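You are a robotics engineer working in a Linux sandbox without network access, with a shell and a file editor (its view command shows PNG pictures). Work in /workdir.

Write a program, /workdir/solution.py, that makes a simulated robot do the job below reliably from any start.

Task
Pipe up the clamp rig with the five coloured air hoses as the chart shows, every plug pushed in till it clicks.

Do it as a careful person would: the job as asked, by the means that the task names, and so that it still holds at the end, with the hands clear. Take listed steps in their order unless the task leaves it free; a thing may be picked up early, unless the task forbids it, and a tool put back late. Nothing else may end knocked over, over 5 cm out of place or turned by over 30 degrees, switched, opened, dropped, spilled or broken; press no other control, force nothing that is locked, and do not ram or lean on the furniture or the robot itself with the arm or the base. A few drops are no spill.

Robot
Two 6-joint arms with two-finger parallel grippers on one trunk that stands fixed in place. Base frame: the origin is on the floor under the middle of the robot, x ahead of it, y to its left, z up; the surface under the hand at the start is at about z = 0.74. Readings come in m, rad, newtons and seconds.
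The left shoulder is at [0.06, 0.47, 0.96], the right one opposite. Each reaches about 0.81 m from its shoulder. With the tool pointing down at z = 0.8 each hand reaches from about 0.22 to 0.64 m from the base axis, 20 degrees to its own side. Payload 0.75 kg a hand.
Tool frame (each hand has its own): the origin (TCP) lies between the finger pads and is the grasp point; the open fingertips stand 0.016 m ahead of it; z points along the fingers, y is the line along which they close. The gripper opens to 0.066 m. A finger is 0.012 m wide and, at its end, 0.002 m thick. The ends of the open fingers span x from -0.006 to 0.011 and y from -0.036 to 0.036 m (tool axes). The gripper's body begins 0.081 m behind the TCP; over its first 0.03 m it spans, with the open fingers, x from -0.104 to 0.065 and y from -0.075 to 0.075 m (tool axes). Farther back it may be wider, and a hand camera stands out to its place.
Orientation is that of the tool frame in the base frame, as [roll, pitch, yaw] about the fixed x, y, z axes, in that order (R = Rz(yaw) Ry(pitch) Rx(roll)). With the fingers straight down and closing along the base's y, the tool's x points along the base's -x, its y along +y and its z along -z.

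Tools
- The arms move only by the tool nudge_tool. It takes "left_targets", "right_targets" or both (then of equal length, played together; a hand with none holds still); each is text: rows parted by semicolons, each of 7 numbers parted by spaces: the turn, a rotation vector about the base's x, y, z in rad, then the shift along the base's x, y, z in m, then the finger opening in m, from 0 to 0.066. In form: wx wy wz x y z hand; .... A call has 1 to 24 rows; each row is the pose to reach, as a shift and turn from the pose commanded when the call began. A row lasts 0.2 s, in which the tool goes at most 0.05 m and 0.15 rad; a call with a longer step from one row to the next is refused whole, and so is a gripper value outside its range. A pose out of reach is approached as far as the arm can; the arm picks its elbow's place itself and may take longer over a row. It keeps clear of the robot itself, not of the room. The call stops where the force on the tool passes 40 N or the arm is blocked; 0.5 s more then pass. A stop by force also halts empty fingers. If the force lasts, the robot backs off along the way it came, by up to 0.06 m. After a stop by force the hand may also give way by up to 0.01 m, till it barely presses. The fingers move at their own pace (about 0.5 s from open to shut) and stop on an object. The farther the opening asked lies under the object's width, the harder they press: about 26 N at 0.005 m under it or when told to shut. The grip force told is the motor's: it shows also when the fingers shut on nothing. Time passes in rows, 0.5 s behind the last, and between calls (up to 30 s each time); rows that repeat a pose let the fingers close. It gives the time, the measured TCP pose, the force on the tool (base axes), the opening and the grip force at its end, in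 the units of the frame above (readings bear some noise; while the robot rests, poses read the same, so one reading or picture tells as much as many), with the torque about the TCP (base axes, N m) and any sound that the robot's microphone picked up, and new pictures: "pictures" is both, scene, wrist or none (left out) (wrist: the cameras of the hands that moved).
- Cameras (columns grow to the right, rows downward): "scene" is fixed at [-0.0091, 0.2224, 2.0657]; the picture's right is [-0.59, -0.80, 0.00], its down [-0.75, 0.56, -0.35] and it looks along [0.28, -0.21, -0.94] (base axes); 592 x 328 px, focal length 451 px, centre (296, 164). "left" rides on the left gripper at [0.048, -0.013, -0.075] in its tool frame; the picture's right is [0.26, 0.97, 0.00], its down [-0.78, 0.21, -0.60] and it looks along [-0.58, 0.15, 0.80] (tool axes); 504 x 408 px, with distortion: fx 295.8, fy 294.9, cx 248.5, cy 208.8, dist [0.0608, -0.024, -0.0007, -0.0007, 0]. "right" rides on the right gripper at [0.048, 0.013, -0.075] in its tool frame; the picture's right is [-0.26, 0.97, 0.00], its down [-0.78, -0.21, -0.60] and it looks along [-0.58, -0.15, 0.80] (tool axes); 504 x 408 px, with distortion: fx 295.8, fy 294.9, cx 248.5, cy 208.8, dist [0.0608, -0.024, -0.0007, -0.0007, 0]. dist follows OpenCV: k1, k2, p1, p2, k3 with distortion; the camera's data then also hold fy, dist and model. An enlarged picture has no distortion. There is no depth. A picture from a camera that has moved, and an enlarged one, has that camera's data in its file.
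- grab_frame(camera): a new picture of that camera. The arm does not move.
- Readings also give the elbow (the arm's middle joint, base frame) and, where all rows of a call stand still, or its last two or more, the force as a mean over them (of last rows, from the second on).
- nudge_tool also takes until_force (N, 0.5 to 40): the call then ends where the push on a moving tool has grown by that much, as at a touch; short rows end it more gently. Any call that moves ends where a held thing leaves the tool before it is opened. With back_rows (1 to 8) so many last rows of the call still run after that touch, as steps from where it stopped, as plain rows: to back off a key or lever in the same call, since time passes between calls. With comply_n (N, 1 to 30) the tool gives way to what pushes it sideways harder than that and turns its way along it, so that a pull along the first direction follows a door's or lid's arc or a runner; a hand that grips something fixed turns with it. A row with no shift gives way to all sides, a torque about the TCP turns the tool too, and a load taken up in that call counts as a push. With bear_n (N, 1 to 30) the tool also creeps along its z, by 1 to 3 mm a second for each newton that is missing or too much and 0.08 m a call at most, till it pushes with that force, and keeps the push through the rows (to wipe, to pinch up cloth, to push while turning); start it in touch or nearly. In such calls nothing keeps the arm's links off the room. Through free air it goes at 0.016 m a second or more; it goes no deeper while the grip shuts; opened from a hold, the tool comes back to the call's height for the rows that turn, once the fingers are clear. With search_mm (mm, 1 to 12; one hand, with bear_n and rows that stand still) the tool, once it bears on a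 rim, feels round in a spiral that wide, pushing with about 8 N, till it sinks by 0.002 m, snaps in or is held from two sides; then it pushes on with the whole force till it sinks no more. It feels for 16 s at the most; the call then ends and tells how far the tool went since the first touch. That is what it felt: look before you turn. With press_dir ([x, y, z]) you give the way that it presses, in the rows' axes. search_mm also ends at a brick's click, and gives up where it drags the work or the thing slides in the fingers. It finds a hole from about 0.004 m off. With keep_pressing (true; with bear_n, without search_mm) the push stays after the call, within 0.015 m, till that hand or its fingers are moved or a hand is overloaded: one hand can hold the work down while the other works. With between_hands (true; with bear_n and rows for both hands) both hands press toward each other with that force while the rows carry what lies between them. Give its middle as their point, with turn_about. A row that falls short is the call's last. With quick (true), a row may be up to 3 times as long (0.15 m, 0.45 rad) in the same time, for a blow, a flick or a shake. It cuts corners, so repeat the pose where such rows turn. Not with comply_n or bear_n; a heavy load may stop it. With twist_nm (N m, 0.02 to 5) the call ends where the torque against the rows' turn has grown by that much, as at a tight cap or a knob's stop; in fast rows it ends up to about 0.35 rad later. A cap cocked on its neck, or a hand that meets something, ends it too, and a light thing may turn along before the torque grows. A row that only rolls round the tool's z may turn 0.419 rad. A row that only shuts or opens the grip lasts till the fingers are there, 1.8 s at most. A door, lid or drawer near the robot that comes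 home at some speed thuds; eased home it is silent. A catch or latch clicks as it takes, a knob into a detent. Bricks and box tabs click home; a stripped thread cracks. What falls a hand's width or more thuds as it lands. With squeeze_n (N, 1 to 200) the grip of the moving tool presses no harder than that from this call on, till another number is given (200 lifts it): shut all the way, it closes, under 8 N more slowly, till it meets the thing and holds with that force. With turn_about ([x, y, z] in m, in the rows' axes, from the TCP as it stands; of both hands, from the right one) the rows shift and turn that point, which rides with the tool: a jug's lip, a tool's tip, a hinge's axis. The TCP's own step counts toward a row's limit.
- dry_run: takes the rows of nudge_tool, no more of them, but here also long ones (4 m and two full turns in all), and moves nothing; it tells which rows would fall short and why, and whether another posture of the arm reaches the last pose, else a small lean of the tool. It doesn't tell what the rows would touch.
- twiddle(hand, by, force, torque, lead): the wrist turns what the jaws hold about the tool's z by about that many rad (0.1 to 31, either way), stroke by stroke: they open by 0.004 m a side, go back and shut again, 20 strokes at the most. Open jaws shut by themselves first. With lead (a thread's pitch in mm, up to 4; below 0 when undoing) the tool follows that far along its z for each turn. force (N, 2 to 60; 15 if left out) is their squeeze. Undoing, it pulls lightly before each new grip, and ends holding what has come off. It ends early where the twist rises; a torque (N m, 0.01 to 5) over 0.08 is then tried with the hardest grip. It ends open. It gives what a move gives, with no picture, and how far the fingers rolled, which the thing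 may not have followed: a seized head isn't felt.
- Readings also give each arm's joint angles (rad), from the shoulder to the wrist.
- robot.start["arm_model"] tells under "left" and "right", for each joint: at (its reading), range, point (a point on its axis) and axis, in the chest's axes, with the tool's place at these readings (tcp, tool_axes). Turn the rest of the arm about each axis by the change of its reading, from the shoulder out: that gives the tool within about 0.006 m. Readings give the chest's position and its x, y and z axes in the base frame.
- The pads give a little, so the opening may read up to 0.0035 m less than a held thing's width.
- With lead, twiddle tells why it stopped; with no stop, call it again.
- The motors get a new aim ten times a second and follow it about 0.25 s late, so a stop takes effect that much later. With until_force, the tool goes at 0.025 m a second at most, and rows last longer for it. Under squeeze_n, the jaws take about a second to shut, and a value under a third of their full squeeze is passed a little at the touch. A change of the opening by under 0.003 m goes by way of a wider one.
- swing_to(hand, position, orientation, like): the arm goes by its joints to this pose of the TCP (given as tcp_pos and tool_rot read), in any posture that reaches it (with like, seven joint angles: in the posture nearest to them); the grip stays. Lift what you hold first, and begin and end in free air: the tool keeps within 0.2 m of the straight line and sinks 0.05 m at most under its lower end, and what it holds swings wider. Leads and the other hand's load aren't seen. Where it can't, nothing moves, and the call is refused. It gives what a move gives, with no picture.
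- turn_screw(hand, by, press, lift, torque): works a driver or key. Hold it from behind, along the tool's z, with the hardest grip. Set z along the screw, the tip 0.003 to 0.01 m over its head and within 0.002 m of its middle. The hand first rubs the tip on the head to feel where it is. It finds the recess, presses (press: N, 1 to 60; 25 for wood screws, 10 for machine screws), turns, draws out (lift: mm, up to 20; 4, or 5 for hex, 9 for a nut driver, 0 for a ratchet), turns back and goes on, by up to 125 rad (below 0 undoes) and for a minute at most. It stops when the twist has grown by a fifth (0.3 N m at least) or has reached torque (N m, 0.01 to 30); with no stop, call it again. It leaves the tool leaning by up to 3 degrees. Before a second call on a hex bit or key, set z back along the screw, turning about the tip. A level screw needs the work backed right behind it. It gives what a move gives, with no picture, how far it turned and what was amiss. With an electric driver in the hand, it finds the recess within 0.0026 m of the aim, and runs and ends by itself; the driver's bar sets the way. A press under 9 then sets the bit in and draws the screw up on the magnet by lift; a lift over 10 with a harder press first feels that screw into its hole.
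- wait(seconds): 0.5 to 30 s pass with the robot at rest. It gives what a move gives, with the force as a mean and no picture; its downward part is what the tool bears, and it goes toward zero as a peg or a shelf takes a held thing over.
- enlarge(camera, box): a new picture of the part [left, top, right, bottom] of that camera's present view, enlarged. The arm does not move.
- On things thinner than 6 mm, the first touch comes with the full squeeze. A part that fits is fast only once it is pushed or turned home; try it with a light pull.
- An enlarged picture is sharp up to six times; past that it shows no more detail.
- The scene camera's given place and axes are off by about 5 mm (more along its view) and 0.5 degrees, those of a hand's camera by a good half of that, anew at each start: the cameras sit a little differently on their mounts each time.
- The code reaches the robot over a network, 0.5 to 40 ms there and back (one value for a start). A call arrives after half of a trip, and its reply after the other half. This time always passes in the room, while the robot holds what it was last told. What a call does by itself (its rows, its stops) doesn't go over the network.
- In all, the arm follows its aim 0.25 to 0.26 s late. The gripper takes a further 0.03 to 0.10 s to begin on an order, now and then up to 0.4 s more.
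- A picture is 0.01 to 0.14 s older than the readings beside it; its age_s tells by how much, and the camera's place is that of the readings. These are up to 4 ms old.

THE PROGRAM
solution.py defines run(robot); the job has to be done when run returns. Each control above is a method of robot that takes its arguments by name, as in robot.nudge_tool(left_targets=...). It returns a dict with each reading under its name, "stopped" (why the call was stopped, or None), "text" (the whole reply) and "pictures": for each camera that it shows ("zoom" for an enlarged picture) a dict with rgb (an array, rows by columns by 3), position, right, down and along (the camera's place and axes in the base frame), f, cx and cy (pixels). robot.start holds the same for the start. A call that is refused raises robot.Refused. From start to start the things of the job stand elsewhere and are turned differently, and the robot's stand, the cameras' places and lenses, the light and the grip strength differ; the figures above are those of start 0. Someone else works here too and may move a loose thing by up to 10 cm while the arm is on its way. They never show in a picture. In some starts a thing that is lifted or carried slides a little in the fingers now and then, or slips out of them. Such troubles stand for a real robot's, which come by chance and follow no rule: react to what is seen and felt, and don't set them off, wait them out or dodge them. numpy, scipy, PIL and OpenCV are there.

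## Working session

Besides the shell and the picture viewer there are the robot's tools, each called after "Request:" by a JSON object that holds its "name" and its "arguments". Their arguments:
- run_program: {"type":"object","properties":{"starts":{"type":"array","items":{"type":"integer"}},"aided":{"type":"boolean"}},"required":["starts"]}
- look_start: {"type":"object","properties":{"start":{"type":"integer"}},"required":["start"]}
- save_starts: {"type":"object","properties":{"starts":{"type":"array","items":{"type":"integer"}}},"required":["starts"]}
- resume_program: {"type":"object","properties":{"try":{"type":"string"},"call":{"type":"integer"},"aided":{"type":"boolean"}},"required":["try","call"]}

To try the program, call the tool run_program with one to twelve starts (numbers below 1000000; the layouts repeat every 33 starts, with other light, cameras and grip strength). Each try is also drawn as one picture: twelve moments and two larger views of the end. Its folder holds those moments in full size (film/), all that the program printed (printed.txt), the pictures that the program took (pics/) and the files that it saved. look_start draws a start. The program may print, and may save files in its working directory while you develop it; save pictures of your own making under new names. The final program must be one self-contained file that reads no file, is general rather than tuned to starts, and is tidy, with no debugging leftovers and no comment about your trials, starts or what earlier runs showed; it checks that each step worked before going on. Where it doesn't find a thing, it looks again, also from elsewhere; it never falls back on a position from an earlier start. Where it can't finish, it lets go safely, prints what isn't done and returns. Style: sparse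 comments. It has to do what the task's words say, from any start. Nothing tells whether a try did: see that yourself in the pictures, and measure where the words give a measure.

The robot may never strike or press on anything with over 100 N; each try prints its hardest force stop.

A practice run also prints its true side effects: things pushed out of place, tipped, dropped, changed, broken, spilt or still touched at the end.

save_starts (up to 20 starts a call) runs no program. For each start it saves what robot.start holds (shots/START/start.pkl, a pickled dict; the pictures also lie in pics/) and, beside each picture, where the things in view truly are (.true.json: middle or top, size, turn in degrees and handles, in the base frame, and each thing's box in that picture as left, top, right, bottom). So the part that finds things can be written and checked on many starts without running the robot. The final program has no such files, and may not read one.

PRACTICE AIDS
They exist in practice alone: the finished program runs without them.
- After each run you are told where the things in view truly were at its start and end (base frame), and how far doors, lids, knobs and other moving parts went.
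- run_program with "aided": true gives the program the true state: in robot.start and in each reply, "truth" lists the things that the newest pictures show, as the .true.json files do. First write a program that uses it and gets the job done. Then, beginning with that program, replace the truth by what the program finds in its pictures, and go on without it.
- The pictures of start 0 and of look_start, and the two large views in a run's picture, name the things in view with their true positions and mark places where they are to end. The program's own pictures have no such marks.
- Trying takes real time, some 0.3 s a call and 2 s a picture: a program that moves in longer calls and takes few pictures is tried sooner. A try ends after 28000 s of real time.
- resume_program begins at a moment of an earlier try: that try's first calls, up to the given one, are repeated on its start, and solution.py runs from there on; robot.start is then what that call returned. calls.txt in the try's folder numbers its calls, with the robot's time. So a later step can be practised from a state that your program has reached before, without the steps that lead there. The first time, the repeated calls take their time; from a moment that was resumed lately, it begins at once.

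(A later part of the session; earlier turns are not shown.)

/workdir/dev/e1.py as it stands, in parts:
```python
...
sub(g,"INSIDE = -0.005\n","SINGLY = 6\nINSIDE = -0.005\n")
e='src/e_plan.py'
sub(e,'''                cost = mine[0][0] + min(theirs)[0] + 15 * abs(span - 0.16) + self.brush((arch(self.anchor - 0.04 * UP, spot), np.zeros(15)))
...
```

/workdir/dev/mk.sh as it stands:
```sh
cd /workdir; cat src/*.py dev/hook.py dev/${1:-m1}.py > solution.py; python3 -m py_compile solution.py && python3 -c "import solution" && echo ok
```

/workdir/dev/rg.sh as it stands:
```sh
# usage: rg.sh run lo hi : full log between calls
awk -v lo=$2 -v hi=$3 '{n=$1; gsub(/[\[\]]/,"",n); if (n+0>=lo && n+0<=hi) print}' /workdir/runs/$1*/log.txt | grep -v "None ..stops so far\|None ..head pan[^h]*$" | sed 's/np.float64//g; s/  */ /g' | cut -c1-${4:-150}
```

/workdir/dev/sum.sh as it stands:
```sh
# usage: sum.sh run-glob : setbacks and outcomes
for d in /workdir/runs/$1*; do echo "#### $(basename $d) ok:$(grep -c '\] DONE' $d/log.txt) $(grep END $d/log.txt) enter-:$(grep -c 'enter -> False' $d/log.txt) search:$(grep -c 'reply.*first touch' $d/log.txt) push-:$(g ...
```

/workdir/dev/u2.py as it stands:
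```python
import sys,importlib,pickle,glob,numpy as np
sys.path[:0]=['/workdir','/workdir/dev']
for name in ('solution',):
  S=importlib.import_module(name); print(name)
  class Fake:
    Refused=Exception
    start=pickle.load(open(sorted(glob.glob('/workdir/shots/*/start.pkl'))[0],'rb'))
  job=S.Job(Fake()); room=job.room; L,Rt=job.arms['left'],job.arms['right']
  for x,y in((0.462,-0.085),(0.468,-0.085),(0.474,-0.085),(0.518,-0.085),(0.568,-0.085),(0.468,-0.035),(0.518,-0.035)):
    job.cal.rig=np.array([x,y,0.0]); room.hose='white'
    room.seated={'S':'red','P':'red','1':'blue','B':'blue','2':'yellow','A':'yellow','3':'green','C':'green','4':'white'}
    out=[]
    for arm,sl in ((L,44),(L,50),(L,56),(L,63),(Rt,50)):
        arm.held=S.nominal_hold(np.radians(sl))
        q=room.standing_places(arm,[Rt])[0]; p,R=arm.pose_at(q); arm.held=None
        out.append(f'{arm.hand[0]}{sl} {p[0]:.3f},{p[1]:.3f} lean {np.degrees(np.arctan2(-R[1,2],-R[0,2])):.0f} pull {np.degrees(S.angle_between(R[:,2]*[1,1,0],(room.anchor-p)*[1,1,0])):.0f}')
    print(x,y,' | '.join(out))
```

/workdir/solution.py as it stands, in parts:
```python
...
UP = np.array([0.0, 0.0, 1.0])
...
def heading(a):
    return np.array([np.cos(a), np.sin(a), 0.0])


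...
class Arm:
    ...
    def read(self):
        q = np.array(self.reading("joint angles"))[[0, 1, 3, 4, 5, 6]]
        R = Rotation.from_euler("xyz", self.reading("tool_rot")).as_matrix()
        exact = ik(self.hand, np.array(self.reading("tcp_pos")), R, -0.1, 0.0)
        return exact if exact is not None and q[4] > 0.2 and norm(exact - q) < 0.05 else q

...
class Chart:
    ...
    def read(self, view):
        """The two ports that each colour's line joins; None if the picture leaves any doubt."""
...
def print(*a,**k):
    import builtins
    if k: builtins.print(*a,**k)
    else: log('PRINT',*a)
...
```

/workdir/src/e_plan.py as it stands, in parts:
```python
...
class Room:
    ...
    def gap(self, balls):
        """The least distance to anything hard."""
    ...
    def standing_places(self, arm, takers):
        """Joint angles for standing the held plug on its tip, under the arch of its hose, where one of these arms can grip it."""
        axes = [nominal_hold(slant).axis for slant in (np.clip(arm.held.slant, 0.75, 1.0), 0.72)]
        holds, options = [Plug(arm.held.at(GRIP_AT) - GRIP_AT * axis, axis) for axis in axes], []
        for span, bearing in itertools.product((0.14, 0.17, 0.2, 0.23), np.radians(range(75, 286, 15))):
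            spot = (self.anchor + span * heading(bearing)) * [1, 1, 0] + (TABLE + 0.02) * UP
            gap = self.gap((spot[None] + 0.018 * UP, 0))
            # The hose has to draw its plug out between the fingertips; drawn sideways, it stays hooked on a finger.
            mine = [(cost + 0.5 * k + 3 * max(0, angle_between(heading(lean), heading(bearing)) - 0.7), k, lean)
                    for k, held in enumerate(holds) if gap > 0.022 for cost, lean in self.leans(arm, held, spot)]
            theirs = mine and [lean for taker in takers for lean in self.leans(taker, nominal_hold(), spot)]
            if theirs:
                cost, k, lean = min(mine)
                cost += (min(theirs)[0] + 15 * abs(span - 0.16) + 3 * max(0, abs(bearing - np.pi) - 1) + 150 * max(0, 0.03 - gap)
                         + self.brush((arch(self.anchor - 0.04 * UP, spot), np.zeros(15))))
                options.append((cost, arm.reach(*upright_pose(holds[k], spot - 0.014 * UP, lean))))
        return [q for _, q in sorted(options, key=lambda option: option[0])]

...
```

Request:
{"name": "run_program", "arguments": {"starts": [336,339,355,333,337,354,357,369,372,388,387,390], "aided": true}}

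```text
start 336: the program ran to its end; ended at 737 s after 505 calls; force stops 0; side effects: none; picture: runs/045_start336/film.png
truly, at the start (base frame, m): red air hose middle [0.368, -0.261, 0.744]; red hose plug middle [0.272, -0.258, 0.747], turned -176.0 degrees; red hose plug middle [0.269, -0.216, 0.747], turned 178.0 degrees; blue air hose middle [0.401, 0.381, 0.744]; blue hose plug middle [0.32, 0.305, 0.747], turned -148.0 degrees; blue hose plug middle [0.297, 0.34, 0.747], turned -147.0 degrees; yellow air hose middle [0.444, -0.454, 0.744]; yellow hose plug middle [0.333, -0.436, 0.747], turned 160.0 degrees; yellow hose plug middle [0.348, -0.397, 0.747], turned 161.0 degrees; green air hose middle [0.423, 0.192, 0.744]; green hose plug middle [0.313, 0.173, 0.747], turned 178.0 degrees; green hose plug middle [0.314, 0.215, 0.747], turned 179.0 degrees; white air hose middle [0.276, -0.127, 0.744]; white hose plug middle [0.228, -0.032, 0.747], turned 118.0 degrees; white hose plug middle [0.265, -0.013, 0.747], turned 117.0 degrees; hose chart middle [0.701, -0.089, 0.873], turned -103.0 degrees
truly, at the end (base frame, m): red air hose middle [0.462, 0.032, 0.902]; red hose plug middle [0.468, 0.011, 0.8], turned 13.0 degrees; red hose plug middle [0.468, 0.095, 0.81], turned -66.0 degrees; blue air hose middle [0.421, -0.015, 0.904]; blue hose plug middle [0.468, -0.037, 0.8], turned 94.0 degrees; blue hose plug middle [0.36, -0.017, 0.8], turned -76.0 degrees; yellow air hose middle [0.431, -0.014, 0.899]; yellow hose plug middle [0.468, -0.084, 0.8], turned 71.0 degrees; yellow hose plug middle [0.36, 0.037, 0.801], turned -110.0 degrees; green air hose middle [0.419, -0.109, 0.907]; green hose plug middle [0.468,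 -0.132, 0.8], turned 98.0 degrees; green hose plug middle [0.36, -0.107, 0.801], turned -19.0 degrees; white air hose middle [0.425, -0.172, 0.907]; white hose plug middle [0.468, -0.181, 0.8], turned 66.0 degrees; white hose plug middle [0.36, -0.162, 0.8], turned 114.0 degrees

start 339: the program ran to its end; ended at 965 s after 611 calls; force stops 0; side effects: none; picture: runs/045_start339/film.png
truly, at the start (base frame, m): red air hose middle [0.324, -0.319, 0.744]; red hose plug middle [0.213, -0.306, 0.747], turned 164.0 degrees; red hose plug middle [0.225, -0.266, 0.747], turned 163.0 degrees; blue air hose middle [0.35, 0.363, 0.744]; blue hose plug middle [0.254, 0.307, 0.747], turned -161.0 degrees; blue hose plug middle [0.239, 0.346, 0.747], turned -160.0 degrees; yellow air hose middle [0.473, -0.443, 0.744]; yellow hose plug middle [0.373, -0.395, 0.747], turned 141.0 degrees; yellow hose plug middle [0.395, -0.362, 0.749], turned 92.0 degrees; green air hose middle [0.485, 0.164, 0.744]; green hose plug middle [0.372, 0.163, 0.747], turned 168.0 degrees; green hose plug middle [0.381, 0.204, 0.747], turned 168.0 degrees; white air hose middle [0.272, -0.158, 0.744]; white hose plug middle [0.214, -0.071, 0.747], turned 128.0 degrees; white hose plug middle [0.248, -0.046, 0.747], turned 126.0 degrees; hose chart middle [0.688, -0.147, 0.873], turned -103.0 degrees
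truly, at the end (base frame, m): red air hose middle [0.474, 0.045, 0.913]; red hose plug middle [0.468, 0.011, 0.8], turned 21.0 degrees; red hose plug middle [0.468, 0.095, 0.81], turned -95.0 degrees; blue air hose middle [0.426, -0.007, 0.901]; blue hose plug middle [0.468, -0.037, 0.8], turned 93.0 degrees; blue hose plug middle [0.36, -0.016, 0.8], turned -81.0 degrees; yellow air hose middle [0.424, -0.021, 0.901]; yellow hose plug middle [0.468, -0.085, 0.801], turned 63.0 degrees; yellow hose plug middle [0.36, 0.037, 0.8], turned -116.0 degrees; green air hose middle [0.417, -0.111, 0.908]; green hose plug middle [0.468, -0.133, 0.8], turned 100.0 degrees; green hose plug middle [0.36, -0.107, 0.8], turned -11.0 degrees; white air hose middle [0.431, -0.175, 0.905]; white hose plug middle [0.468, -0.181, 0.8], turned 61.0 degrees; white hose plug middle [0.36, -0.162, 0.8], turned 13.0 degrees

start 355: the program ran to its end; ended at 768 s after 558 calls; force stops 0; side effects: none; picture: runs/045_start355/film.png
truly, at the start (base frame, m): red air hose middle [0.445, -0.348, 0.744]; red hose plug middle [0.334, -0.333, 0.747], turned 161.0 degrees; red hose plug middle [0.348, -0.293, 0.747], turned 162.0 degrees; blue air hose middle [0.412, 0.293, 0.75]; blue hose plug middle [0.3, 0.293, 0.748], turned 42.0 degrees; blue hose plug middle [0.307, 0.329, 0.748], turned 100.0 degrees; yellow air hose middle [0.341, -0.388, 0.744]; yellow hose plug middle [0.229, -0.399, 0.747], turned 175.0 degrees; yellow hose plug middle [0.233, -0.357, 0.747], turned 175.0 degrees; green air hose middle [0.37, 0.277, 0.745]; green hose plug middle [0.284, 0.203, 0.748], turned 127.0 degrees; green hose plug middle [0.264, 0.246, 0.748], turned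 129.0 degrees; white air hose middle [0.241, -0.129, 0.744]; white hose plug middle [0.226, -0.018, 0.747], turned 86.0 degrees; white hose plug middle [0.268, -0.02, 0.747], turned 87.0 degrees; hose chart middle [0.661, -0.07, 0.873], turned -89.0 degrees
truly, at the end (base frame, m): red air hose middle [0.472, 0.051, 0.915]; red hose plug middle [0.468, 0.011, 0.8], turned 23.0 degrees; red hose plug middle [0.467, 0.095, 0.811], turned -40.0 degrees; blue air hose middle [0.406, -0.016, 0.906]; blue hose plug middle [0.36, -0.017, 0.801], turned -76.0 degrees; blue hose plug middle [0.468, -0.037, 0.8], turned -118.0 degrees; yellow air hose middle [0.418, -0.013, 0.9]; yellow hose plug middle [0.361, 0.037, 0.8], turned 106.0 degrees; yellow hose plug middle [0.468, -0.084, 0.8], turned 64.0 degrees; green air hose middle [0.416, -0.127, 0.907]; green hose plug middle [0.36, -0.108, 0.801], turned -18.0 degrees; green hose plug middle [0.468, -0.133, 0.8], turned -89.0 degrees; white air hose middle [0.414, -0.169, 0.899]; white hose plug middle [0.36, -0.162, 0.8], turned 92.0 degrees; white hose plug middle [0.467, -0.181, 0.8], turned 78.0 degrees

start 333: the program ran to its end; ended at 959 s after 662 calls; force stops 0; side effects: none; picture: runs/045_start333/film.png
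truly, at the start (base frame, m): red air hose middle [0.467, -0.274, 0.744]; red hose plug middle [0.356, -0.286, 0.747], turned 175.0 degrees; red hose plug middle [0.36, -0.244, 0.747], turned 176.0 degrees; blue air hose middle [0.393, 0.318, 0.744]; blue hose plug middle [0.287, 0.358, 0.747], turned 148.0 degrees; blue hose plug middle [0.311, 0.391, 0.747], turned 155.0 degrees; yellow air hose middle [0.365, -0.373, 0.744]; yellow hose plug middle [0.258, -0.34, 0.747], turned 152.0 degrees; yellow hose plug middle [0.277, -0.303, 0.747], turned 153.0 degrees; green air hose middle [0.408, 0.237, 0.746]; green hose plug middle [0.3, 0.232, 0.75], turned 26.0 degrees; green hose plug middle [0.305, 0.267, 0.748], turned 141.0 degrees; white air hose middle [0.229, -0.071, 0.744]; white hose plug middle [0.229, 0.041, 0.747], turned 78.0 degrees; white hose plug middle [0.27, 0.033, 0.747], turned 79.0 degrees; hose chart middle [0.677, 0.112, 0.873], turned -81.0 degrees
truly, at the end (base frame, m): red air hose middle [0.474, 0.099, 0.914]; red hose plug middle [0.468, 0.061, 0.8], turned 26.0 degrees; red hose plug middle [0.468, 0.145, 0.81], turned -33.0 degrees; blue air hose middle [0.416, -0.028, 0.874]; blue hose plug middle [0.36, 0.033, 0.801], turned -41.0 degrees; blue hose plug middle [0.468, 0.013, 0.8], turned -99.0 degrees; yellow air hose middle [0.416, 0.027, 0.903]; yellow hose plug middle [0.468, -0.035, 0.8], turned 71.0 degrees; yellow hose plug middle [0.36, 0.087, 0.801], turned -62.0 degrees; green air hose middle [0.419, -0.073, 0.898]; green hose plug middle [0.36, -0.058, 0.801], turned 157.0 degrees; green hose plug middle [0.468, -0.083, 0.8], turned 98.0 degrees; white air hose middle [0.414, -0.116, 0.901]; white hose plug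 middle [0.36, -0.112, 0.8], turned 118.0 degrees; white hose plug middle [0.468, -0.131, 0.8], turned 112.0 degrees

start 337: the program ran to its end; ended at 769 s after 517 calls; force stops 0; side effects: none; picture: runs/045_start337/film.png
truly, at the start (base frame, m): red air hose middle [0.485, -0.274, 0.744]; red hose plug middle [0.381, -0.315, 0.747], turned -170.0 degrees; red hose plug middle [0.374, -0.274, 0.747], turned -169.0 degrees; blue air hose middle [0.393, 0.375, 0.744]; blue hose plug middle [0.287, 0.339, 0.747], turned -173.0 degrees; blue hose plug middle [0.281, 0.38, 0.747], turned -171.0 degrees; yellow air hose middle [0.465, -0.473, 0.744]; yellow hose plug middle [0.36, -0.433, 0.747], turned 149.0 degrees; yellow hose plug middle [0.381, -0.398, 0.747], turned 149.0 degrees; green air hose middle [0.458, 0.241, 0.744]; green hose plug middle [0.364, 0.18, 0.747], turned -159.0 degrees; green hose plug middle [0.348, 0.219, 0.747], turned -157.0 degrees; white air hose middle [0.272, -0.098, 0.744]; white hose plug middle [0.231, 0.005, 0.747], turned 102.0 degrees; white hose plug middle [0.272, 0.014, 0.747], turned 103.0 degrees
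truly, at the end (base frame, m): red air hose middle [0.474, 0.047, 0.914]; red hose plug middle [0.468, 0.011, 0.8], turned 24.0 degrees; red hose plug middle [0.468, 0.095, 0.81], turned -89.0 degrees; blue air hose middle [0.421, -0.015, 0.904]; blue hose plug middle [0.468, -0.037, 0.8], turned 94.0 degrees; blue hose plug middle [0.36, -0.017, 0.8], turned -82.0 degrees; yellow air hose middle [0.431, -0.015, 0.897]; yellow hose plug middle [0.468, -0.085, 0.8], turned 70.0 degrees; yellow hose plug middle [0.36, 0.037, 0.8], turned -114.0 degrees; green air hose middle [0.421, -0.111, 0.907]; green hose plug middle [0.468, -0.133, 0.8], turned 87.0 degrees; white air hose middle [0.416, -0.165, 0.908]; white hose plug middle [0.468, -0.181, 0.8], turned 101.0 degrees; white hose plug middle [0.361, -0.162, 0.8], turned 72.0 degrees

start 354: the program ran to its end; ended at 801 s after 566 calls; force stops 0; side effects: none; picture: runs/045_start354/film.png
truly, at the start (base frame, m): red air hose middle [0.345, -0.28, 0.744]; red hose plug middle [0.24, -0.318, 0.747], turned -171.0 degrees; red hose plug middle [0.233, -0.276, 0.747], turned -170.0 degrees; blue air hose middle [0.412, 0.393, 0.744]; blue hose plug middle [0.317, 0.333, 0.747], turned -160.0 degrees; blue hose plug middle [0.302, 0.372, 0.747], turned -158.0 degrees; yellow air hose middle [0.344, -0.485, 0.744]; yellow hose plug middle [0.235, -0.458, 0.747], turned 156.0 degrees; yellow hose plug middle [0.252, -0.42, 0.747], turned 156.0 degrees; green air hose middle [0.464, 0.201, 0.744]; green hose plug middle [0.361, 0.2, 0.747], turned 163.0 degrees; green hose plug middle [0.373, 0.24, 0.747], turned 158.0 degrees; white air hose middle [0.276, -0.01, 0.744]; white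 hose plug middle [0.233, 0.088, 0.747], turned 112.0 degrees; white hose plug middle [0.272, 0.104, 0.747], turned 112.0 degrees; hose chart middle [0.651, 0.057, 0.873], turned -78.0 degrees
truly, at the end (base frame, m): red air hose middle [0.475, 0.046, 0.914]; red hose plug middle [0.468, 0.011, 0.8], turned 24.0 degrees; red hose plug middle [0.468, 0.095, 0.81], turned -93.0 degrees; blue air hose middle [0.425, -0.01, 0.902]; blue hose plug middle [0.468, -0.037, 0.8], turned 97.0 degrees; blue hose plug middle [0.36, -0.017, 0.8], turned -85.0 degrees; yellow air hose middle [0.425, -0.019, 0.902]; yellow hose plug middle [0.468, -0.085, 0.8], turned 66.0 degrees; yellow hose plug middle [0.36, 0.037, 0.8], turned -67.0 degrees; green air hose middle [0.423, -0.098, 0.897]; green hose plug middle [0.468, -0.133, 0.8], turned 100.0 degrees; green hose plug middle [0.36, -0.107, 0.801], turned -26.0 degrees; white air hose middle [0.426, -0.173, 0.907]; white hose plug middle [0.468, -0.181, 0.8], turned 75.0 degrees; white hose plug middle [0.361, -0.162, 0.8], turned 93.0 degrees

start 357: the program ran to its end; ended at 922 s after 667 calls; force stops 0; side effects: none; picture: runs/045_start357/film.png
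truly, at the start (base frame, m): red air hose middle [0.466, -0.26, 0.744]; red hose plug middle [0.368, -0.305, 0.747], turned -158.0 degrees; red hose plug middle [0.352, -0.266, 0.747], turned -159.0 degrees; blue air hose middle [0.416, 0.391, 0.744]; blue hose plug middle [0.319, 0.335, 0.747], turned -162.0 degrees; blue hose plug middle [0.306, 0.375, 0.747], turned -160.0 degrees; yellow air hose middle [0.406, -0.466, 0.744]; yellow hose plug middle [0.294, -0.477, 0.747], turned 175.0 degrees; yellow hose plug middle [0.298, -0.435, 0.747], turned 176.0 degrees; green air hose middle [0.353, 0.232, 0.744]; green hose plug middle [0.253, 0.181, 0.747], turned -165.0 degrees; green hose plug middle [0.242, 0.221, 0.747], turned -163.0 degrees; white air hose middle [0.243, -0.156, 0.744]; white hose plug middle [0.201, -0.052, 0.747], turned 100.0 degrees; white hose plug middle [0.242, -0.044, 0.747], turned 102.0 degrees; hose chart middle [0.652, -0.006, 0.873], turned -96.0 degrees
truly, at the end (base frame, m): red air hose middle [0.471, 0.042, 0.913]; red hose plug middle [0.468, 0.011, 0.8], turned 23.0 degrees; red hose plug middle [0.468, 0.095, 0.81], turned -38.0 degrees; blue air hose middle [0.424, -0.011, 0.903]; blue hose plug middle [0.468, -0.037, 0.8], turned 100.0 degrees; blue hose plug middle [0.36, -0.016, 0.801], turned -76.0 degrees; yellow air hose middle [0.422, -0.019, 0.903]; yellow hose plug middle [0.468, -0.085, 0.8], turned 68.0 degrees; yellow hose plug middle [0.36, 0.037, 0.801], turned -60.0 degrees; green air hose middle [0.42, -0.111, 0.907]; green hose plug middle [0.468, -0.133, 0.8], turned 89.0 degrees; green hose plug middle [0.36, -0.107, 0.8], turned -11.0 degrees; white air hose middle [0.449, -0.196, 0.827];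 white hose plug middle [0.468, -0.181, 0.8], turned 69.0 degrees; white hose plug middle [0.36, -0.162, 0.801], turned -107.0 degrees

start 369: the program ran to its end; ended at 860 s after 622 calls; force stops 0; side effects: none; picture: runs/045_start369/film.png
truly, at the start (base frame, m): red air hose middle [0.368, -0.261, 0.744]; red hose plug middle [0.272, -0.258, 0.747], turned -176.0 degrees; red hose plug middle [0.269, -0.216, 0.747], turned 178.0 degrees; blue air hose middle [0.402, 0.381, 0.744]; blue hose plug middle [0.32, 0.304, 0.747], turned -148.0 degrees; blue hose plug middle [0.298, 0.34, 0.747], turned -147.0 degrees; yellow air hose middle [0.444, -0.455, 0.744]; yellow hose plug middle [0.333, -0.436, 0.747], turned 160.0 degrees; yellow hose plug middle [0.348, -0.397, 0.747], turned 161.0 degrees; green air hose middle [0.423, 0.192, 0.744]; green hose plug middle [0.313, 0.173, 0.747], turned 178.0 degrees; green hose plug middle [0.314, 0.215, 0.747], turned 179.0 degrees; white air hose middle [0.276, -0.127, 0.744]; white hose plug middle [0.228, -0.032, 0.747], turned 118.0 degrees; white hose plug middle [0.265, -0.013, 0.747], turned 117.0 degrees; hose chart middle [0.701, -0.089, 0.873], turned -103.0 degrees
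truly, at the end (base frame, m): red air hose middle [0.461, 0.031, 0.902]; red hose plug middle [0.468, 0.011, 0.8], turned 11.0 degrees; red hose plug middle [0.468, 0.095, 0.811], turned -63.0 degrees; blue air hose middle [0.421, -0.015, 0.906]; blue hose plug middle [0.468, -0.037, 0.8], turned 100.0 degrees; blue hose plug middle [0.36, -0.017, 0.802], turned -67.0 degrees; yellow air hose middle [0.429, -0.016, 0.899]; yellow hose plug middle [0.468, -0.085, 0.8], turned 58.0 degrees; yellow hose plug middle [0.36, 0.037, 0.8], turned -106.0 degrees; green air hose middle [0.419, -0.109, 0.908]; green hose plug middle [0.468, -0.133, 0.8], turned 104.0 degrees; green hose plug middle [0.36, -0.107, 0.8], turned -4.0 degrees; white air hose middle [0.424, -0.171, 0.907]; white hose plug middle [0.467, -0.181, 0.801], turned 71.0 degrees; white hose plug middle [0.36, -0.162, 0.8], turned 100.0 degrees

start 372: the program ran to its end; ended at 970 s after 601 calls; force stops 0; side effects: none; picture: runs/045_start372/film.png
truly, at the start (base frame, m): red air hose middle [0.324, -0.319, 0.744]; blue air hose middle [0.35, 0.363, 0.744]; blue hose plug middle [0.254, 0.307, 0.747], turned -161.0 degrees; blue hose plug middle [0.239, 0.346, 0.747], turned -160.0 degrees; yellow air hose middle [0.473, -0.443, 0.744]; yellow hose plug middle [0.373, -0.395, 0.747], turned 141.0 degrees; yellow hose plug middle [0.395, -0.362, 0.749], turned 92.0 degrees; green air hose middle [0.485, 0.164, 0.744]; green hose plug middle [0.372, 0.163, 0.747], turned 168.0 degrees; green hose plug middle [0.381, 0.204, 0.747], turned 168.0 degrees; white air hose middle [0.272, -0.158, 0.744]; white hose plug middle [0.248, -0.046, 0.747], turned 126.0 degrees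; hose chart middle [0.688, -0.147, 0.873], turned -103.0 degrees
truly, at the end (base frame, m): red air hose middle [0.476, 0.046, 0.914]; red hose plug middle [0.468, 0.011, 0.8], turned 23.0 degrees; red hose plug middle [0.467, 0.095, 0.811], turned -41.0 degrees; blue air hose middle [0.426, -0.009, 0.901]; blue hose plug middle [0.468, -0.037, 0.8], turned 94.0 degrees; blue hose plug middle [0.36, -0.017, 0.8], turned -83.0 degrees; yellow air hose middle [0.424, -0.02, 0.901]; yellow hose plug middle [0.468, -0.085, 0.8], turned 68.0 degrees; yellow hose plug middle [0.36, 0.037, 0.8], turned -109.0 degrees; green air hose middle [0.418, -0.108, 0.907]; green hose plug middle [0.468, -0.133, 0.8], turned 98.0 degrees; green hose plug middle [0.36, -0.107, 0.8], turned -5.0 degrees; white air hose middle [0.431, -0.176, 0.905]; white hose plug middle [0.468, -0.181, 0.8], turned 60.0 degrees; white hose plug middle [0.36, -0.162, 0.8], turned 11.0 degrees

start 388: the program ran to its end; ended at 967 s after 696 calls; force stops 0; side effects: none; picture: runs/045_start388/film.png
truly, at the start (base frame, m): red air hose middle [0.445, -0.348, 0.744]; red hose plug middle [0.334, -0.333, 0.747], turned 161.0 degrees; red hose plug middle [0.348, -0.293, 0.747], turned 162.0 degrees; blue air hose middle [0.412, 0.293, 0.75]; blue hose plug middle [0.3, 0.293, 0.748], turned 42.0 degrees; blue hose plug middle [0.307, 0.329, 0.748], turned 100.0 degrees; yellow air hose middle [0.341, -0.388, 0.744]; yellow hose plug middle [0.229, -0.399, 0.747], turned 175.0 degrees; yellow hose plug middle [0.233, -0.357, 0.747], turned 175.0 degrees; green air hose middle [0.37, 0.277, 0.745]; green hose plug middle [0.284, 0.203, 0.748], turned 127.0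 degrees; green hose plug middle [0.264, 0.246, 0.748], turned 129.0 degrees; white air hose middle [0.241, -0.129, 0.744]; white hose plug middle [0.226, -0.018, 0.747], turned 86.0 degrees; white hose plug middle [0.268, -0.02, 0.747], turned 87.0 degrees; hose chart middle [0.661, -0.07, 0.873], turned -89.0 degrees
truly, at the end (base frame, m): red air hose middle [0.473, 0.049, 0.914]; red hose plug middle [0.468, 0.011, 0.8], turned 23.0 degrees; red hose plug middle [0.467, 0.095, 0.811], turned -46.0 degrees; blue air hose middle [0.414, -0.036, 0.908]; blue hose plug middle [0.36, -0.017, 0.8], turned -73.0 degrees; blue hose plug middle [0.468, -0.037, 0.8], turned -125.0 degrees; yellow air hose middle [0.386, -0.036, 0.845]; yellow hose plug middle [0.468, -0.085, 0.8], turned -100.0 degrees; yellow hose plug middle [0.36, 0.038, 0.8], turned -168.0 degrees; green air hose middle [0.419, -0.109, 0.908]; green hose plug middle [0.468, -0.133, 0.8], turned 103.0 degrees; green hose plug middle [0.36, -0.108, 0.8], turned -3.0 degrees; white air hose middle [0.412, -0.167, 0.908]; white hose plug middle [0.468, -0.181, 0.8], turned 103.0 degrees; white hose plug middle [0.36, -0.162, 0.8], turned 79.0 degrees

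start 387: the program ran to its end; ended at 855 s after 598 calls; force stops 0; side effects: none; picture: runs/045_start387/film.png
truly, at the start (base frame, m): red air hose middle [0.345, -0.28, 0.744]; red hose plug middle [0.24, -0.318, 0.747], turned -171.0 degrees; red hose plug middle [0.233, -0.276, 0.747], turned -170.0 degrees; blue air hose middle [0.412, 0.393, 0.744]; blue hose plug middle [0.317, 0.333, 0.747], turned -160.0 degrees; blue hose plug middle [0.302, 0.372, 0.747], turned -158.0 degrees; yellow air hose middle [0.344, -0.485, 0.744]; yellow hose plug middle [0.235, -0.458, 0.747], turned 156.0 degrees; yellow hose plug middle [0.252, -0.42, 0.747], turned 156.0 degrees; green air hose middle [0.464, 0.201, 0.744]; green hose plug middle [0.361, 0.2, 0.747], turned 163.0 degrees; green hose plug middle [0.373, 0.24, 0.747], turned 158.0 degrees; white air hose middle [0.276, -0.01, 0.744]; white hose plug middle [0.233, 0.088, 0.747], turned 112.0 degrees; white hose plug middle [0.272, 0.104, 0.747], turned 112.0 degrees; hose chart middle [0.651, 0.057, 0.873], turned -78.0 degrees
truly, at the end (base frame, m): red air hose middle [0.472, 0.049, 0.914]; red hose plug middle [0.468, 0.011, 0.8], turned 25.0 degrees; red hose plug middle [0.468, 0.095, 0.81], turned -43.0 degrees; blue air hose middle [0.426, -0.008, 0.901]; blue hose plug middle [0.468, -0.037, 0.8], turned 95.0 degrees; blue hose plug middle [0.36, -0.017, 0.801], turned -84.0 degrees; yellow air hose middle [0.425, -0.02, 0.901]; yellow hose plug middle [0.468, -0.085, 0.8], turned 70.0 degrees; yellow hose plug middle [0.36, 0.037, 0.8], turned -114.0 degrees; green air hose middle [0.426, -0.16, 0.854]; green hose plug middle [0.36, -0.108, 0.8], turned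 -14.0 degrees; green hose plug middle [0.468, -0.133, 0.8], turned -136.0 degrees; white air hose middle [0.422, -0.178, 0.907]; white hose plug middle [0.468, -0.181, 0.8], turned 68.0 degrees; white hose plug middle [0.36, -0.162, 0.8], turned 100.0 degrees

start 390: the program ran to its end; ended at 820 s after 585 calls; force stops 0; side effects: none; picture: runs/045_start390/film.png
truly, at the start (base frame, m): red air hose middle [0.466, -0.26, 0.744]; red hose plug middle [0.367, -0.305, 0.747], turned -159.0 degrees; red hose plug middle [0.352, -0.266, 0.747], turned -159.0 degrees; blue air hose middle [0.416, 0.391, 0.744]; blue hose plug middle [0.319, 0.335, 0.747], turned -162.0 degrees; blue hose plug middle [0.306, 0.375, 0.747], turned -160.0 degrees; yellow air hose middle [0.406, -0.467, 0.744]; yellow hose plug middle [0.294, -0.477, 0.747], turned 175.0 degrees; yellow hose plug middle [0.298, -0.435, 0.747], turned 175.0 degrees; green air hose middle [0.353, 0.231, 0.744]; green hose plug middle [0.254, 0.181, 0.747], turned -165.0 degrees; green hose plug middle [0.242, 0.221, 0.747], turned -163.0 degrees; white air hose middle [0.243, -0.156, 0.744]; white hose plug middle [0.201, -0.052, 0.747], turned 100.0 degrees; white hose plug middle [0.242, -0.044, 0.747], turned 102.0 degrees; hose chart middle [0.652, -0.006, 0.873], turned -96.0 degrees
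truly, at the end (base frame, m): red air hose middle [0.465, 0.042, 0.914]; red hose plug middle [0.468, 0.011, 0.8], turned 36.0 degrees; red hose plug middle [0.468, 0.095, 0.811], turned -51.0 degrees; blue air hose middle [0.428, -0.009, 0.901]; blue hose plug middle [0.468, -0.037, 0.8], turned 93.0 degrees; blue hose plug middle [0.36, -0.016, 0.801], turned -74.0 degrees; yellow air hose middle [0.409, -0.025, 0.895]; yellow hose plug middle [0.36, 0.037, 0.801], turned 60.0 degrees; yellow hose plug middle [0.467, -0.085, 0.8], turned 70.0 degrees; green air hose middle [0.417, -0.112, 0.908]; green hose plug middle [0.467, -0.133, 0.8], turned 98.0 degrees; green hose plug middle [0.36, -0.107, 0.8], turned -8.0 degrees; white air hose middle [0.413, -0.16, 0.9]; white hose plug middle [0.36, -0.162, 0.8], turned 137.0 degrees; white hose plug middle [0.467, -0.181, 0.8], turned 106.0 degrees
```

```bash
cd /workdir; sh dev/sum.sh 045; grep -H "standing\| PUT " runs/045*/log.txt | sed 's,runs/045_start,,; s,/log.txt,,; s/  */ /g' | cut -c1-170
```

```text
#### 045_start333 ok:5 [662] END 958.9 enter-:4 search:0 push-:0
[409] green hose: the plug in the left hand hangs its hose so that the far plug can't be gripped
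#### 045_start336 ok:5 [505] END 737.4 enter-:0 search:0 push-:0
#### 045_start337 ok:5 [517] END 769.1 enter-:0 search:0 push-:0
[454] white hose: the right arm can't reach that far
#### 045_start339 ok:5 [611] END 964.9 enter-:0 search:0 push-:0
[250] yellow hose: something is in the way to the yellow plug
[491] white hose: no loose white plug was found that can be gripped
[538] white hose: the plug in the right hand hangs by its hose and has to be set down
#### 045_start354 ok:5 [566] END 801.4 enter-:1 search:0 push-:0
[158] blue hose: something is in the way to the blue plug
[419] white hose: the plug in the left hand has to be laid down better
#### 045_start355 ok:5 [558] END 768.0 enter-:4 search:0 push-:0
#### 045_start357 ok:5 [667] END 922.0 enter-:2 search:0 push-:2
[135] red hose: the plug in the left hand didn't click into port S
[434] green hose: the plug in the left hand didn't click into port C
[574] white hose: port 4 is hidden
#### 045_start369 ok:5 [622] END 859.5 enter-:5 search:0 push-:0
#### 045_start372 ok:5 [601] END 969.6 enter-:0 search:0 push-:0
[455] white hose: no loose white plug was found that can be gripped
[476] white hose: the white hose wasn't caught
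[533] white hose: the plug in the right hand hangs by its hose and has to be set down
#### 045_start387 ok:5 [598] END 855.3 enter-:0 search:0 push-:1
[132] red hose: the plug in the left hand didn't click into port S
[198] blue hose: something is in the way to the blue plug
[447] white hose: the plug in the left hand has to be laid down better
#### 045_start388 ok:5 [696] END 967.1 enter-:3 search:0 push-:1
[287] yellow hose:  row 9 (right hand): the held thing left the tool; the commanded pose is now the measured one
[346] yellow hose: the plug in the right hand can't be brought to its port
[523] green hose: the plug in the left hand didn't click into port C
[658] white hose: port D is hidden
#### 045_start390 ok:5 [585] END 820.5 enter-:2 search:0 push-:0
[284] yellow hose: something is in the way to the yellow plug
333:[415] PUT left tcp [345.8 234.3 836.6] [([0.287, 0.201, 0.749], 95), ([0.287, 0.29, 0.748], 90)]
336:[445] standing 10 [ 291.1 -173.4 747.6]
336:[451] PUT left tcp [ 257.1 -144.7 835.3] [([0.468, -0.181, 0.8], 1), ([0.304, -0.184, 0.76], 21)]
337:[436] standing 9 [ 296.5 -177.2 746.3]
337:[442] PUT left tcp [ 258.4 -146.7 839.1] [([0.468, -0.181, 0.8], 2), ([0.305, -0.193, 0.76], 31)]
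339:[460] standing 9 [ 294.9 -175.1 747.2]
339:[466] PUT left tcp [ 258.8 -146. 832.5] [([0.468, -0.181, 0.8], 1), ([0.339, -0.196, 0.773], 21)]
339:[538] standing 36 [ 351.4 -300.5 746. ]
339:[545] PUT right tcp [ 318.1 -353. 864.2] [([0.468, -0.181, 0.8], 1), ([0.477, -0.214, 0.772], 19)]
354:[426] PUT left tcp [328.8 215.9 861.1] [([0.254, 0.16, 0.748], 84), ([0.231, 0.087, 0.75], 75)]
354:[502] standing 10 [ 298.7 -129.6 747.2]
354:[508] PUT left tcp [265.6 -94.7 846.5] [([0.468, -0.181, 0.8], 2), ([0.314, -0.165, 0.77], 25)]
355:[497] standing 10 [ 299.2 -173.8 746.2]
355:[503] PUT left tcp [ 257.1 -137.9 838.1] [([0.314, -0.182, 0.77], 27), ([0.467, -0.181, 0.8], 3)]
357:[140] PUT left tcp [406.3 119.2 881.8] [([0.468, 0.011, 0.8], 1), ([0.468, 0.096, 0.812], 2)]
357:[439] PUT left tcp [290.6 -82.9 868.3] [([0.468, -0.133, 0.8], 1), ([0.36, -0.107, 0.802], 2)]
357:[601] standing 7 [ 317.1 -144.6 751. ]
357:[607] PUT left tcp [253.8 -88.9 842.8] [([0.468, -0.181, 0.8], 0), ([0.298, -0.133, 0.771], 57)]
369:[556] standing 9 [ 296.2 -176.7 746.4]
369:[562] PUT left tcp [ 257.4 -147.8 835.7] [([0.467, -0.181, 0.801], 2), ([0.31, -0.189, 0.763], 23)]
372:[419] standing 10 [ 294.2 -176.2 747.1]
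372:[425] PUT left tcp [ 256.7 -144.1 833.7] [([0.468, -0.181, 0.8], 1), ([0.339, -0.198, 0.772], 20)]
372:[533] standing 36 [ 350.2 -301.8 746. ]
372:[540] PUT right tcp [ 322.7 -357.3 863.9] [([0.468, -0.181, 0.8], 1), ([0.501, -0.21, 0.772], 23)]
387:[137] PUT left tcp [402.1 117.7 881. ] [([0.468, 0.011, 0.8], 2), ([0.468, 0.095, 0.812], 2)]
387:[454] PUT left tcp [318.9 213.1 858.7] [([0.256, 0.174, 0.748], 89), ([0.23, 0.092, 0.75], 75)]
387:[537] standing 10 [ 297.1 -129.5 747.4]
387:[543] PUT left tcp [263.4 -94.2 842.8] [([0.468, -0.181, 0.8], 1), ([0.315, -0.17, 0.771], 24)]
388:[292] PUT right tcp [ 373.3 -270.5 991.8] [([0.262, -0.355, 0.763], 99), ([0.261, -0.352, 0.747], 90)]
388:[350] PUT right tcp [ 245.7 -153.4 1146.5] [([0.182, -0.071, 0.833], 16), ([0.213, -0.024, 0.913], 15)]
388:[528] PUT left tcp [292.9 -82.5 872.3] [([0.468, -0.133, 0.8], 2), ([0.36, -0.107, 0.803], 2)]
388:[622] standing 8 [ 303.7 -176.8 746. ]
388:[628] PUT left tcp [ 257.3 -136.7 830.2] [([0.468, -0.181, 0.8], 2), ([0.304, -0.187, 0.758], 32)]
390:[524] standing 9 [ 292.1 -173.9 746.8]
390:[530] PUT left tcp [ 257.2 -141. 829.8] [([0.312, -0.179, 0.763], 28), ([0.467, -0.181, 0.8], 3)]
```

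```bash
cd /workdir; python3 - <<'E'
p='src/e_plan.py'; s=open(p).read()
old='''                cost, k, lean = min(mine)
'''
new='''                cost, k, lean = min(mine)
                # A plug that no block stops is drawn in among the rig's parts.
                ways = [self.anchor + 0.125 * heading(bearing + aside) - 0.055 * UP for aside in (-0.15, 0.15)]
                cost += 1.5 * any(self.gap((point[None], 0)) > 0 for point in ways)
'''
assert old in s
open(p,'w').write(s.replace(old,new))
E
cat src/*.py > solution.py; sed -i 's/(0.474,-0.085),/(0.474,-0.085),(0.48,-0.08),/' dev/u2.py; python3 dev/u2.py; sh dev/mk.sh m1; sh dev/rg.sh 045_start337 442 460
```

```text
solution
0.462 -0.085 l44 0.294,-0.134 lean 146 pull 18 | l50 0.295,-0.134 lean 131 pull 33 | l56 0.295,-0.134 lean 131 pull 33 | l63 0.295,-0.134 lean 131 pull 33 | r50 0.341,-0.307 lean -99 pull 35
0.468 -0.085 l44 0.300,-0.134 lean 147 pull 18 | l50 0.301,-0.134 lean 137 pull 27 | l56 0.301,-0.134 lean 137 pull 27 | l63 0.301,-0.134 lean 137 pull 27 | r50 0.347,-0.307 lean -100 pull 34
0.474 -0.085 l44 0.300,-0.178 lean 141 pull 38 | l50 0.301,-0.178 lean 141 pull 39 | l56 0.301,-0.178 lean 141 pull 39 | l63 0.301,-0.178 lean 141 pull 39 | r50 0.300,-0.179 lean 150 pull 29
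0.48 -0.08 l44 0.312,-0.129 lean 138 pull 26 | l50 0.313,-0.129 lean 133 pull 31 | l56 0.313,-0.129 lean 133 pull 31 | l63 0.313,-0.129 lean 133 pull 31 | r50 0.306,-0.178 lean -155 pull 24
0.518 -0.085 l44 0.321,-0.126 lean 134 pull 30 | l50 0.320,-0.125 lean 139 pull 25 | l56 0.349,-0.133 lean 141 pull 23 | l63 0.349,-0.132 lean 136 pull 28 | r50 0.342,-0.182 lean -165 pull 15
0.568 -0.085 l44 0.371,-0.126 lean 138 pull 27 | l50 0.370,-0.126 lean 143 pull 22 | l56 0.370,-0.125 lean 143 pull 22 | l63 0.370,-0.125 lean 138 pull 26 | r50 0.392,-0.183 lean -164 pull 15
0.468 -0.035 l44 0.294,-0.128 lean 147 pull 33 | l50 0.294,-0.129 lean 147 pull 33 | l56 0.294,-0.129 lean 147 pull 33 | l63 0.294,-0.129 lean 147 pull 33 | r50 0.315,-0.216 lean -176 pull 25
0.518 -0.035 l44 0.344,-0.128 lean 141 pull 38 | l50 0.344,-0.127 lean 141 pull 38 | l56 0.343,-0.127 lean 141 pull 38 | l63 0.343,-0.127 lean 141 pull 38 | r50 0.343,-0.133 lean -155 pull 24
ok
[442] PUT left tcp [ 258.4 -146.7 839.1] [([0.468, -0.181, 0.8], 2), ([0.305, -0.193, 0.76], 31)]
[447] == ('fetch', ['white', ['D']]) t 649.8 cpu 78
[447] find white 1 | [ 307. -191.8 762.3] tilt 31 az 176 s=0.55 err [2. 1.2 2.3] ttilt 31 | [ 307.8 -186.4 748.8] tilt 34 az -178 s=0.52 err [ 2.8 6.6
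[447] find white 1 | [ 305.3 -194. 774.2] tilt 18 az -173 s=0.51 err [ 0.3 -1. 14.2] ttilt 31 | [ 301.7 -193.6 756.6] tilt 74 az -166 s=0.45 err [-3.3
[451] find white 2 | [ 309.3 -189.6 758.9] tilt 25 az 171 s=0.45 err [ 4.3 3.4 -1.1] ttilt 31 | [ 353.2 -177.3 775.3] tilt 50 az -123 s=0.27 err [48.2
[451] cost None
[451] take right side [-0.63 -0.67 0.39] 63.0
[454] find white 1 | [ 311.1 -191.1 764.5] tilt 16 az 117 s=0.45 err [6.1 1.9 4.5] ttilt 31 | [ 338. -158.2 740. ] tilt 29 az 144 s=0.27 err [ 33. 34.
[454] refind [ 312.4 -189.8 763.5] tilt 15 az 119 s=0.45 err [7.4 3.2 3.5] ttilt 31 moved [4.4 1.2 4.5]
[454] PRINT white hose: the right arm can't reach that far
[454] == ('recover', "the right arm can't reach that far") t 665.0 cpu 83
[458] == ('fetch', ['white', ['D']]) t 673.4 cpu 83
```

```bash
cd /workdir; sed -i 's/heading(bearing + aside) - 0.055 \* UP/heading(bearing + aside) - 0.044 * UP/' src/e_plan.py; cat src/*.py > solution.py; diff src_039/e_plan.py src/e_plan.py; python3 dev/u2.py
```

```text
201,202c201,202
<         axis = nominal_hold(np.clip(arm.held.slant, 0.75, 1.0)).axis
<         held, options = Plug(arm.held.at(GRIP_AT) - GRIP_AT * axis, axis), []
---
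>         axes = [nominal_hold(slant).axis for slant in (np.clip(arm.held.slant, 0.75, 1.0), 0.72)]
>         holds, options = [Plug(arm.held.at(GRIP_AT) - GRIP_AT * axis, axis) for axis in axes], []
205c205,208
<             mine = self.gap((spot[None] + 0.018 * UP, 0)) > 0.03 and self.leans(arm, held, spot)
---
>             gap = self.gap((spot[None] + 0.018 * UP, 0))
>             # The hose has to draw its plug out between the fingertips; drawn sideways, it stays hooked on a finger.
>             mine = [(cost + 0.5 * k + 3 * max(0, angle_between(heading(lean), heading(bearing)) - 0.7), k, lean)
>                     for k, held in enumerate(holds) if gap > 0.022 for cost, lean in self.leans(arm, held, spot)]
208,210c211,217
<                 cost = (mine[0][0] + min(theirs)[0] + 15 * abs(span - 0.16) + 3 * max(0, abs(bearing - np.pi) - 1)
<                         + self.brush((arch(self.anchor - 0.04 * UP, spot), np.zeros(15))))
<                 options.append((cost, arm.reach(*upright_pose(held, spot - 0.014 * UP, mine[0][1]))))
---
>                 cost, k, lean = min(mine)
>                 # A plug that no block stops is drawn in among the rig's parts.
>                 ways = [self.anchor + 0.125 * heading(bearing + aside) - 0.044 * UP for aside in (-0.15, 0.15)]
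>                 cost += 1.5 * any(self.gap((point[None], 0)) > 0 for point in ways)
>                 cost += (min(theirs)[0] + 15 * abs(span - 0.16) + 3 * max(0, abs(bearing - np.pi) - 1) + 150 * max(0, 0.03 - gap)
>                          + self.brush((arch(self.anchor - 0.04 * UP, spot), np.zeros(15))))
>                 options.append((cost, arm.reach(*upright_pose(holds[k], spot - 0.014 * UP, lean))))
solution
0.462 -0.085 l44 0.294,-0.134 lean 146 pull 18 | l50 0.295,-0.134 lean 131 pull 33 | l56 0.295,-0.134 lean 131 pull 33 | l63 0.295,-0.134 lean 131 pull 33 | r50 0.341,-0.307 lean -99 pull 35
0.468 -0.085 l44 0.300,-0.134 lean 147 pull 18 | l50 0.301,-0.134 lean 137 pull 27 | l56 0.301,-0.134 lean 137 pull 27 | l63 0.301,-0.134 lean 137 pull 27 | r50 0.347,-0.307 lean -100 pull 34
0.474 -0.085 l44 0.307,-0.133 lean 132 pull 32 | l50 0.307,-0.134 lean 132 pull 32 | l56 0.307,-0.134 lean 132 pull 32 | l63 0.307,-0.134 lean 132 pull 32 | r50 0.353,-0.307 lean -100 pull 34
0.48 -0.08 l44 0.312,-0.129 lean 138 pull 26 | l50 0.313,-0.129 lean 133 pull 31 | l56 0.313,-0.129 lean 133 pull 31 | l63 0.313,-0.129 lean 133 pull 31 | r50 0.310,-0.132 lean -177 pull 17
0.518 -0.085 l44 0.321,-0.126 lean 134 pull 30 | l50 0.320,-0.125 lean 139 pull 25 | l56 0.349,-0.133 lean 141 pull 23 | l63 0.349,-0.132 lean 136 pull 28 | r50 0.320,-0.131 lean -158 pull 36
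0.568 -0.085 l44 0.371,-0.126 lean 138 pull 27 | l50 0.370,-0.126 lean 143 pull 22 | l56 0.370,-0.125 lean 143 pull 22 | l63 0.370,-0.125 lean 138 pull 26 | r50 0.370,-0.131 lean -158 pull 36
0.468 -0.035 l44 0.300,-0.084 lean 144 pull 21 | l50 0.301,-0.084 lean 139 pull 26 | l56 0.301,-0.084 lean 139 pull 26 | l63 0.301,-0.084 lean 139 pull 26 | r50 0.315,-0.216 lean -176 pull 25
0.518 -0.035 l44 0.321,-0.076 lean 141 pull 24 | l50 0.320,-0.076 lean 141 pull 24 | l56 0.318,-0.078 lean 166 pull 1 | l63 0.349,-0.082 lean 138 pull 26 | r50 0.319,-0.081 lean -159 pull 35
```

```bash
cd /workdir; cat src/*.py > solution.py; python3 -c "import solution; print('ok')"; rm -rf src_046; cp -r src src_046; cp solution.py dev/solution_046.py; md5sum solution.py; grep -c "pickle\|truth\|open(" solution.py; grep -n "pickle\|truth\|[^_]open(" solution.py; ls runs | grep -E "start4[0-9][0-9]$"
```

```text
ok
b86446fb0c50dbc2097aebcdc185abeb  solution.py
2
```

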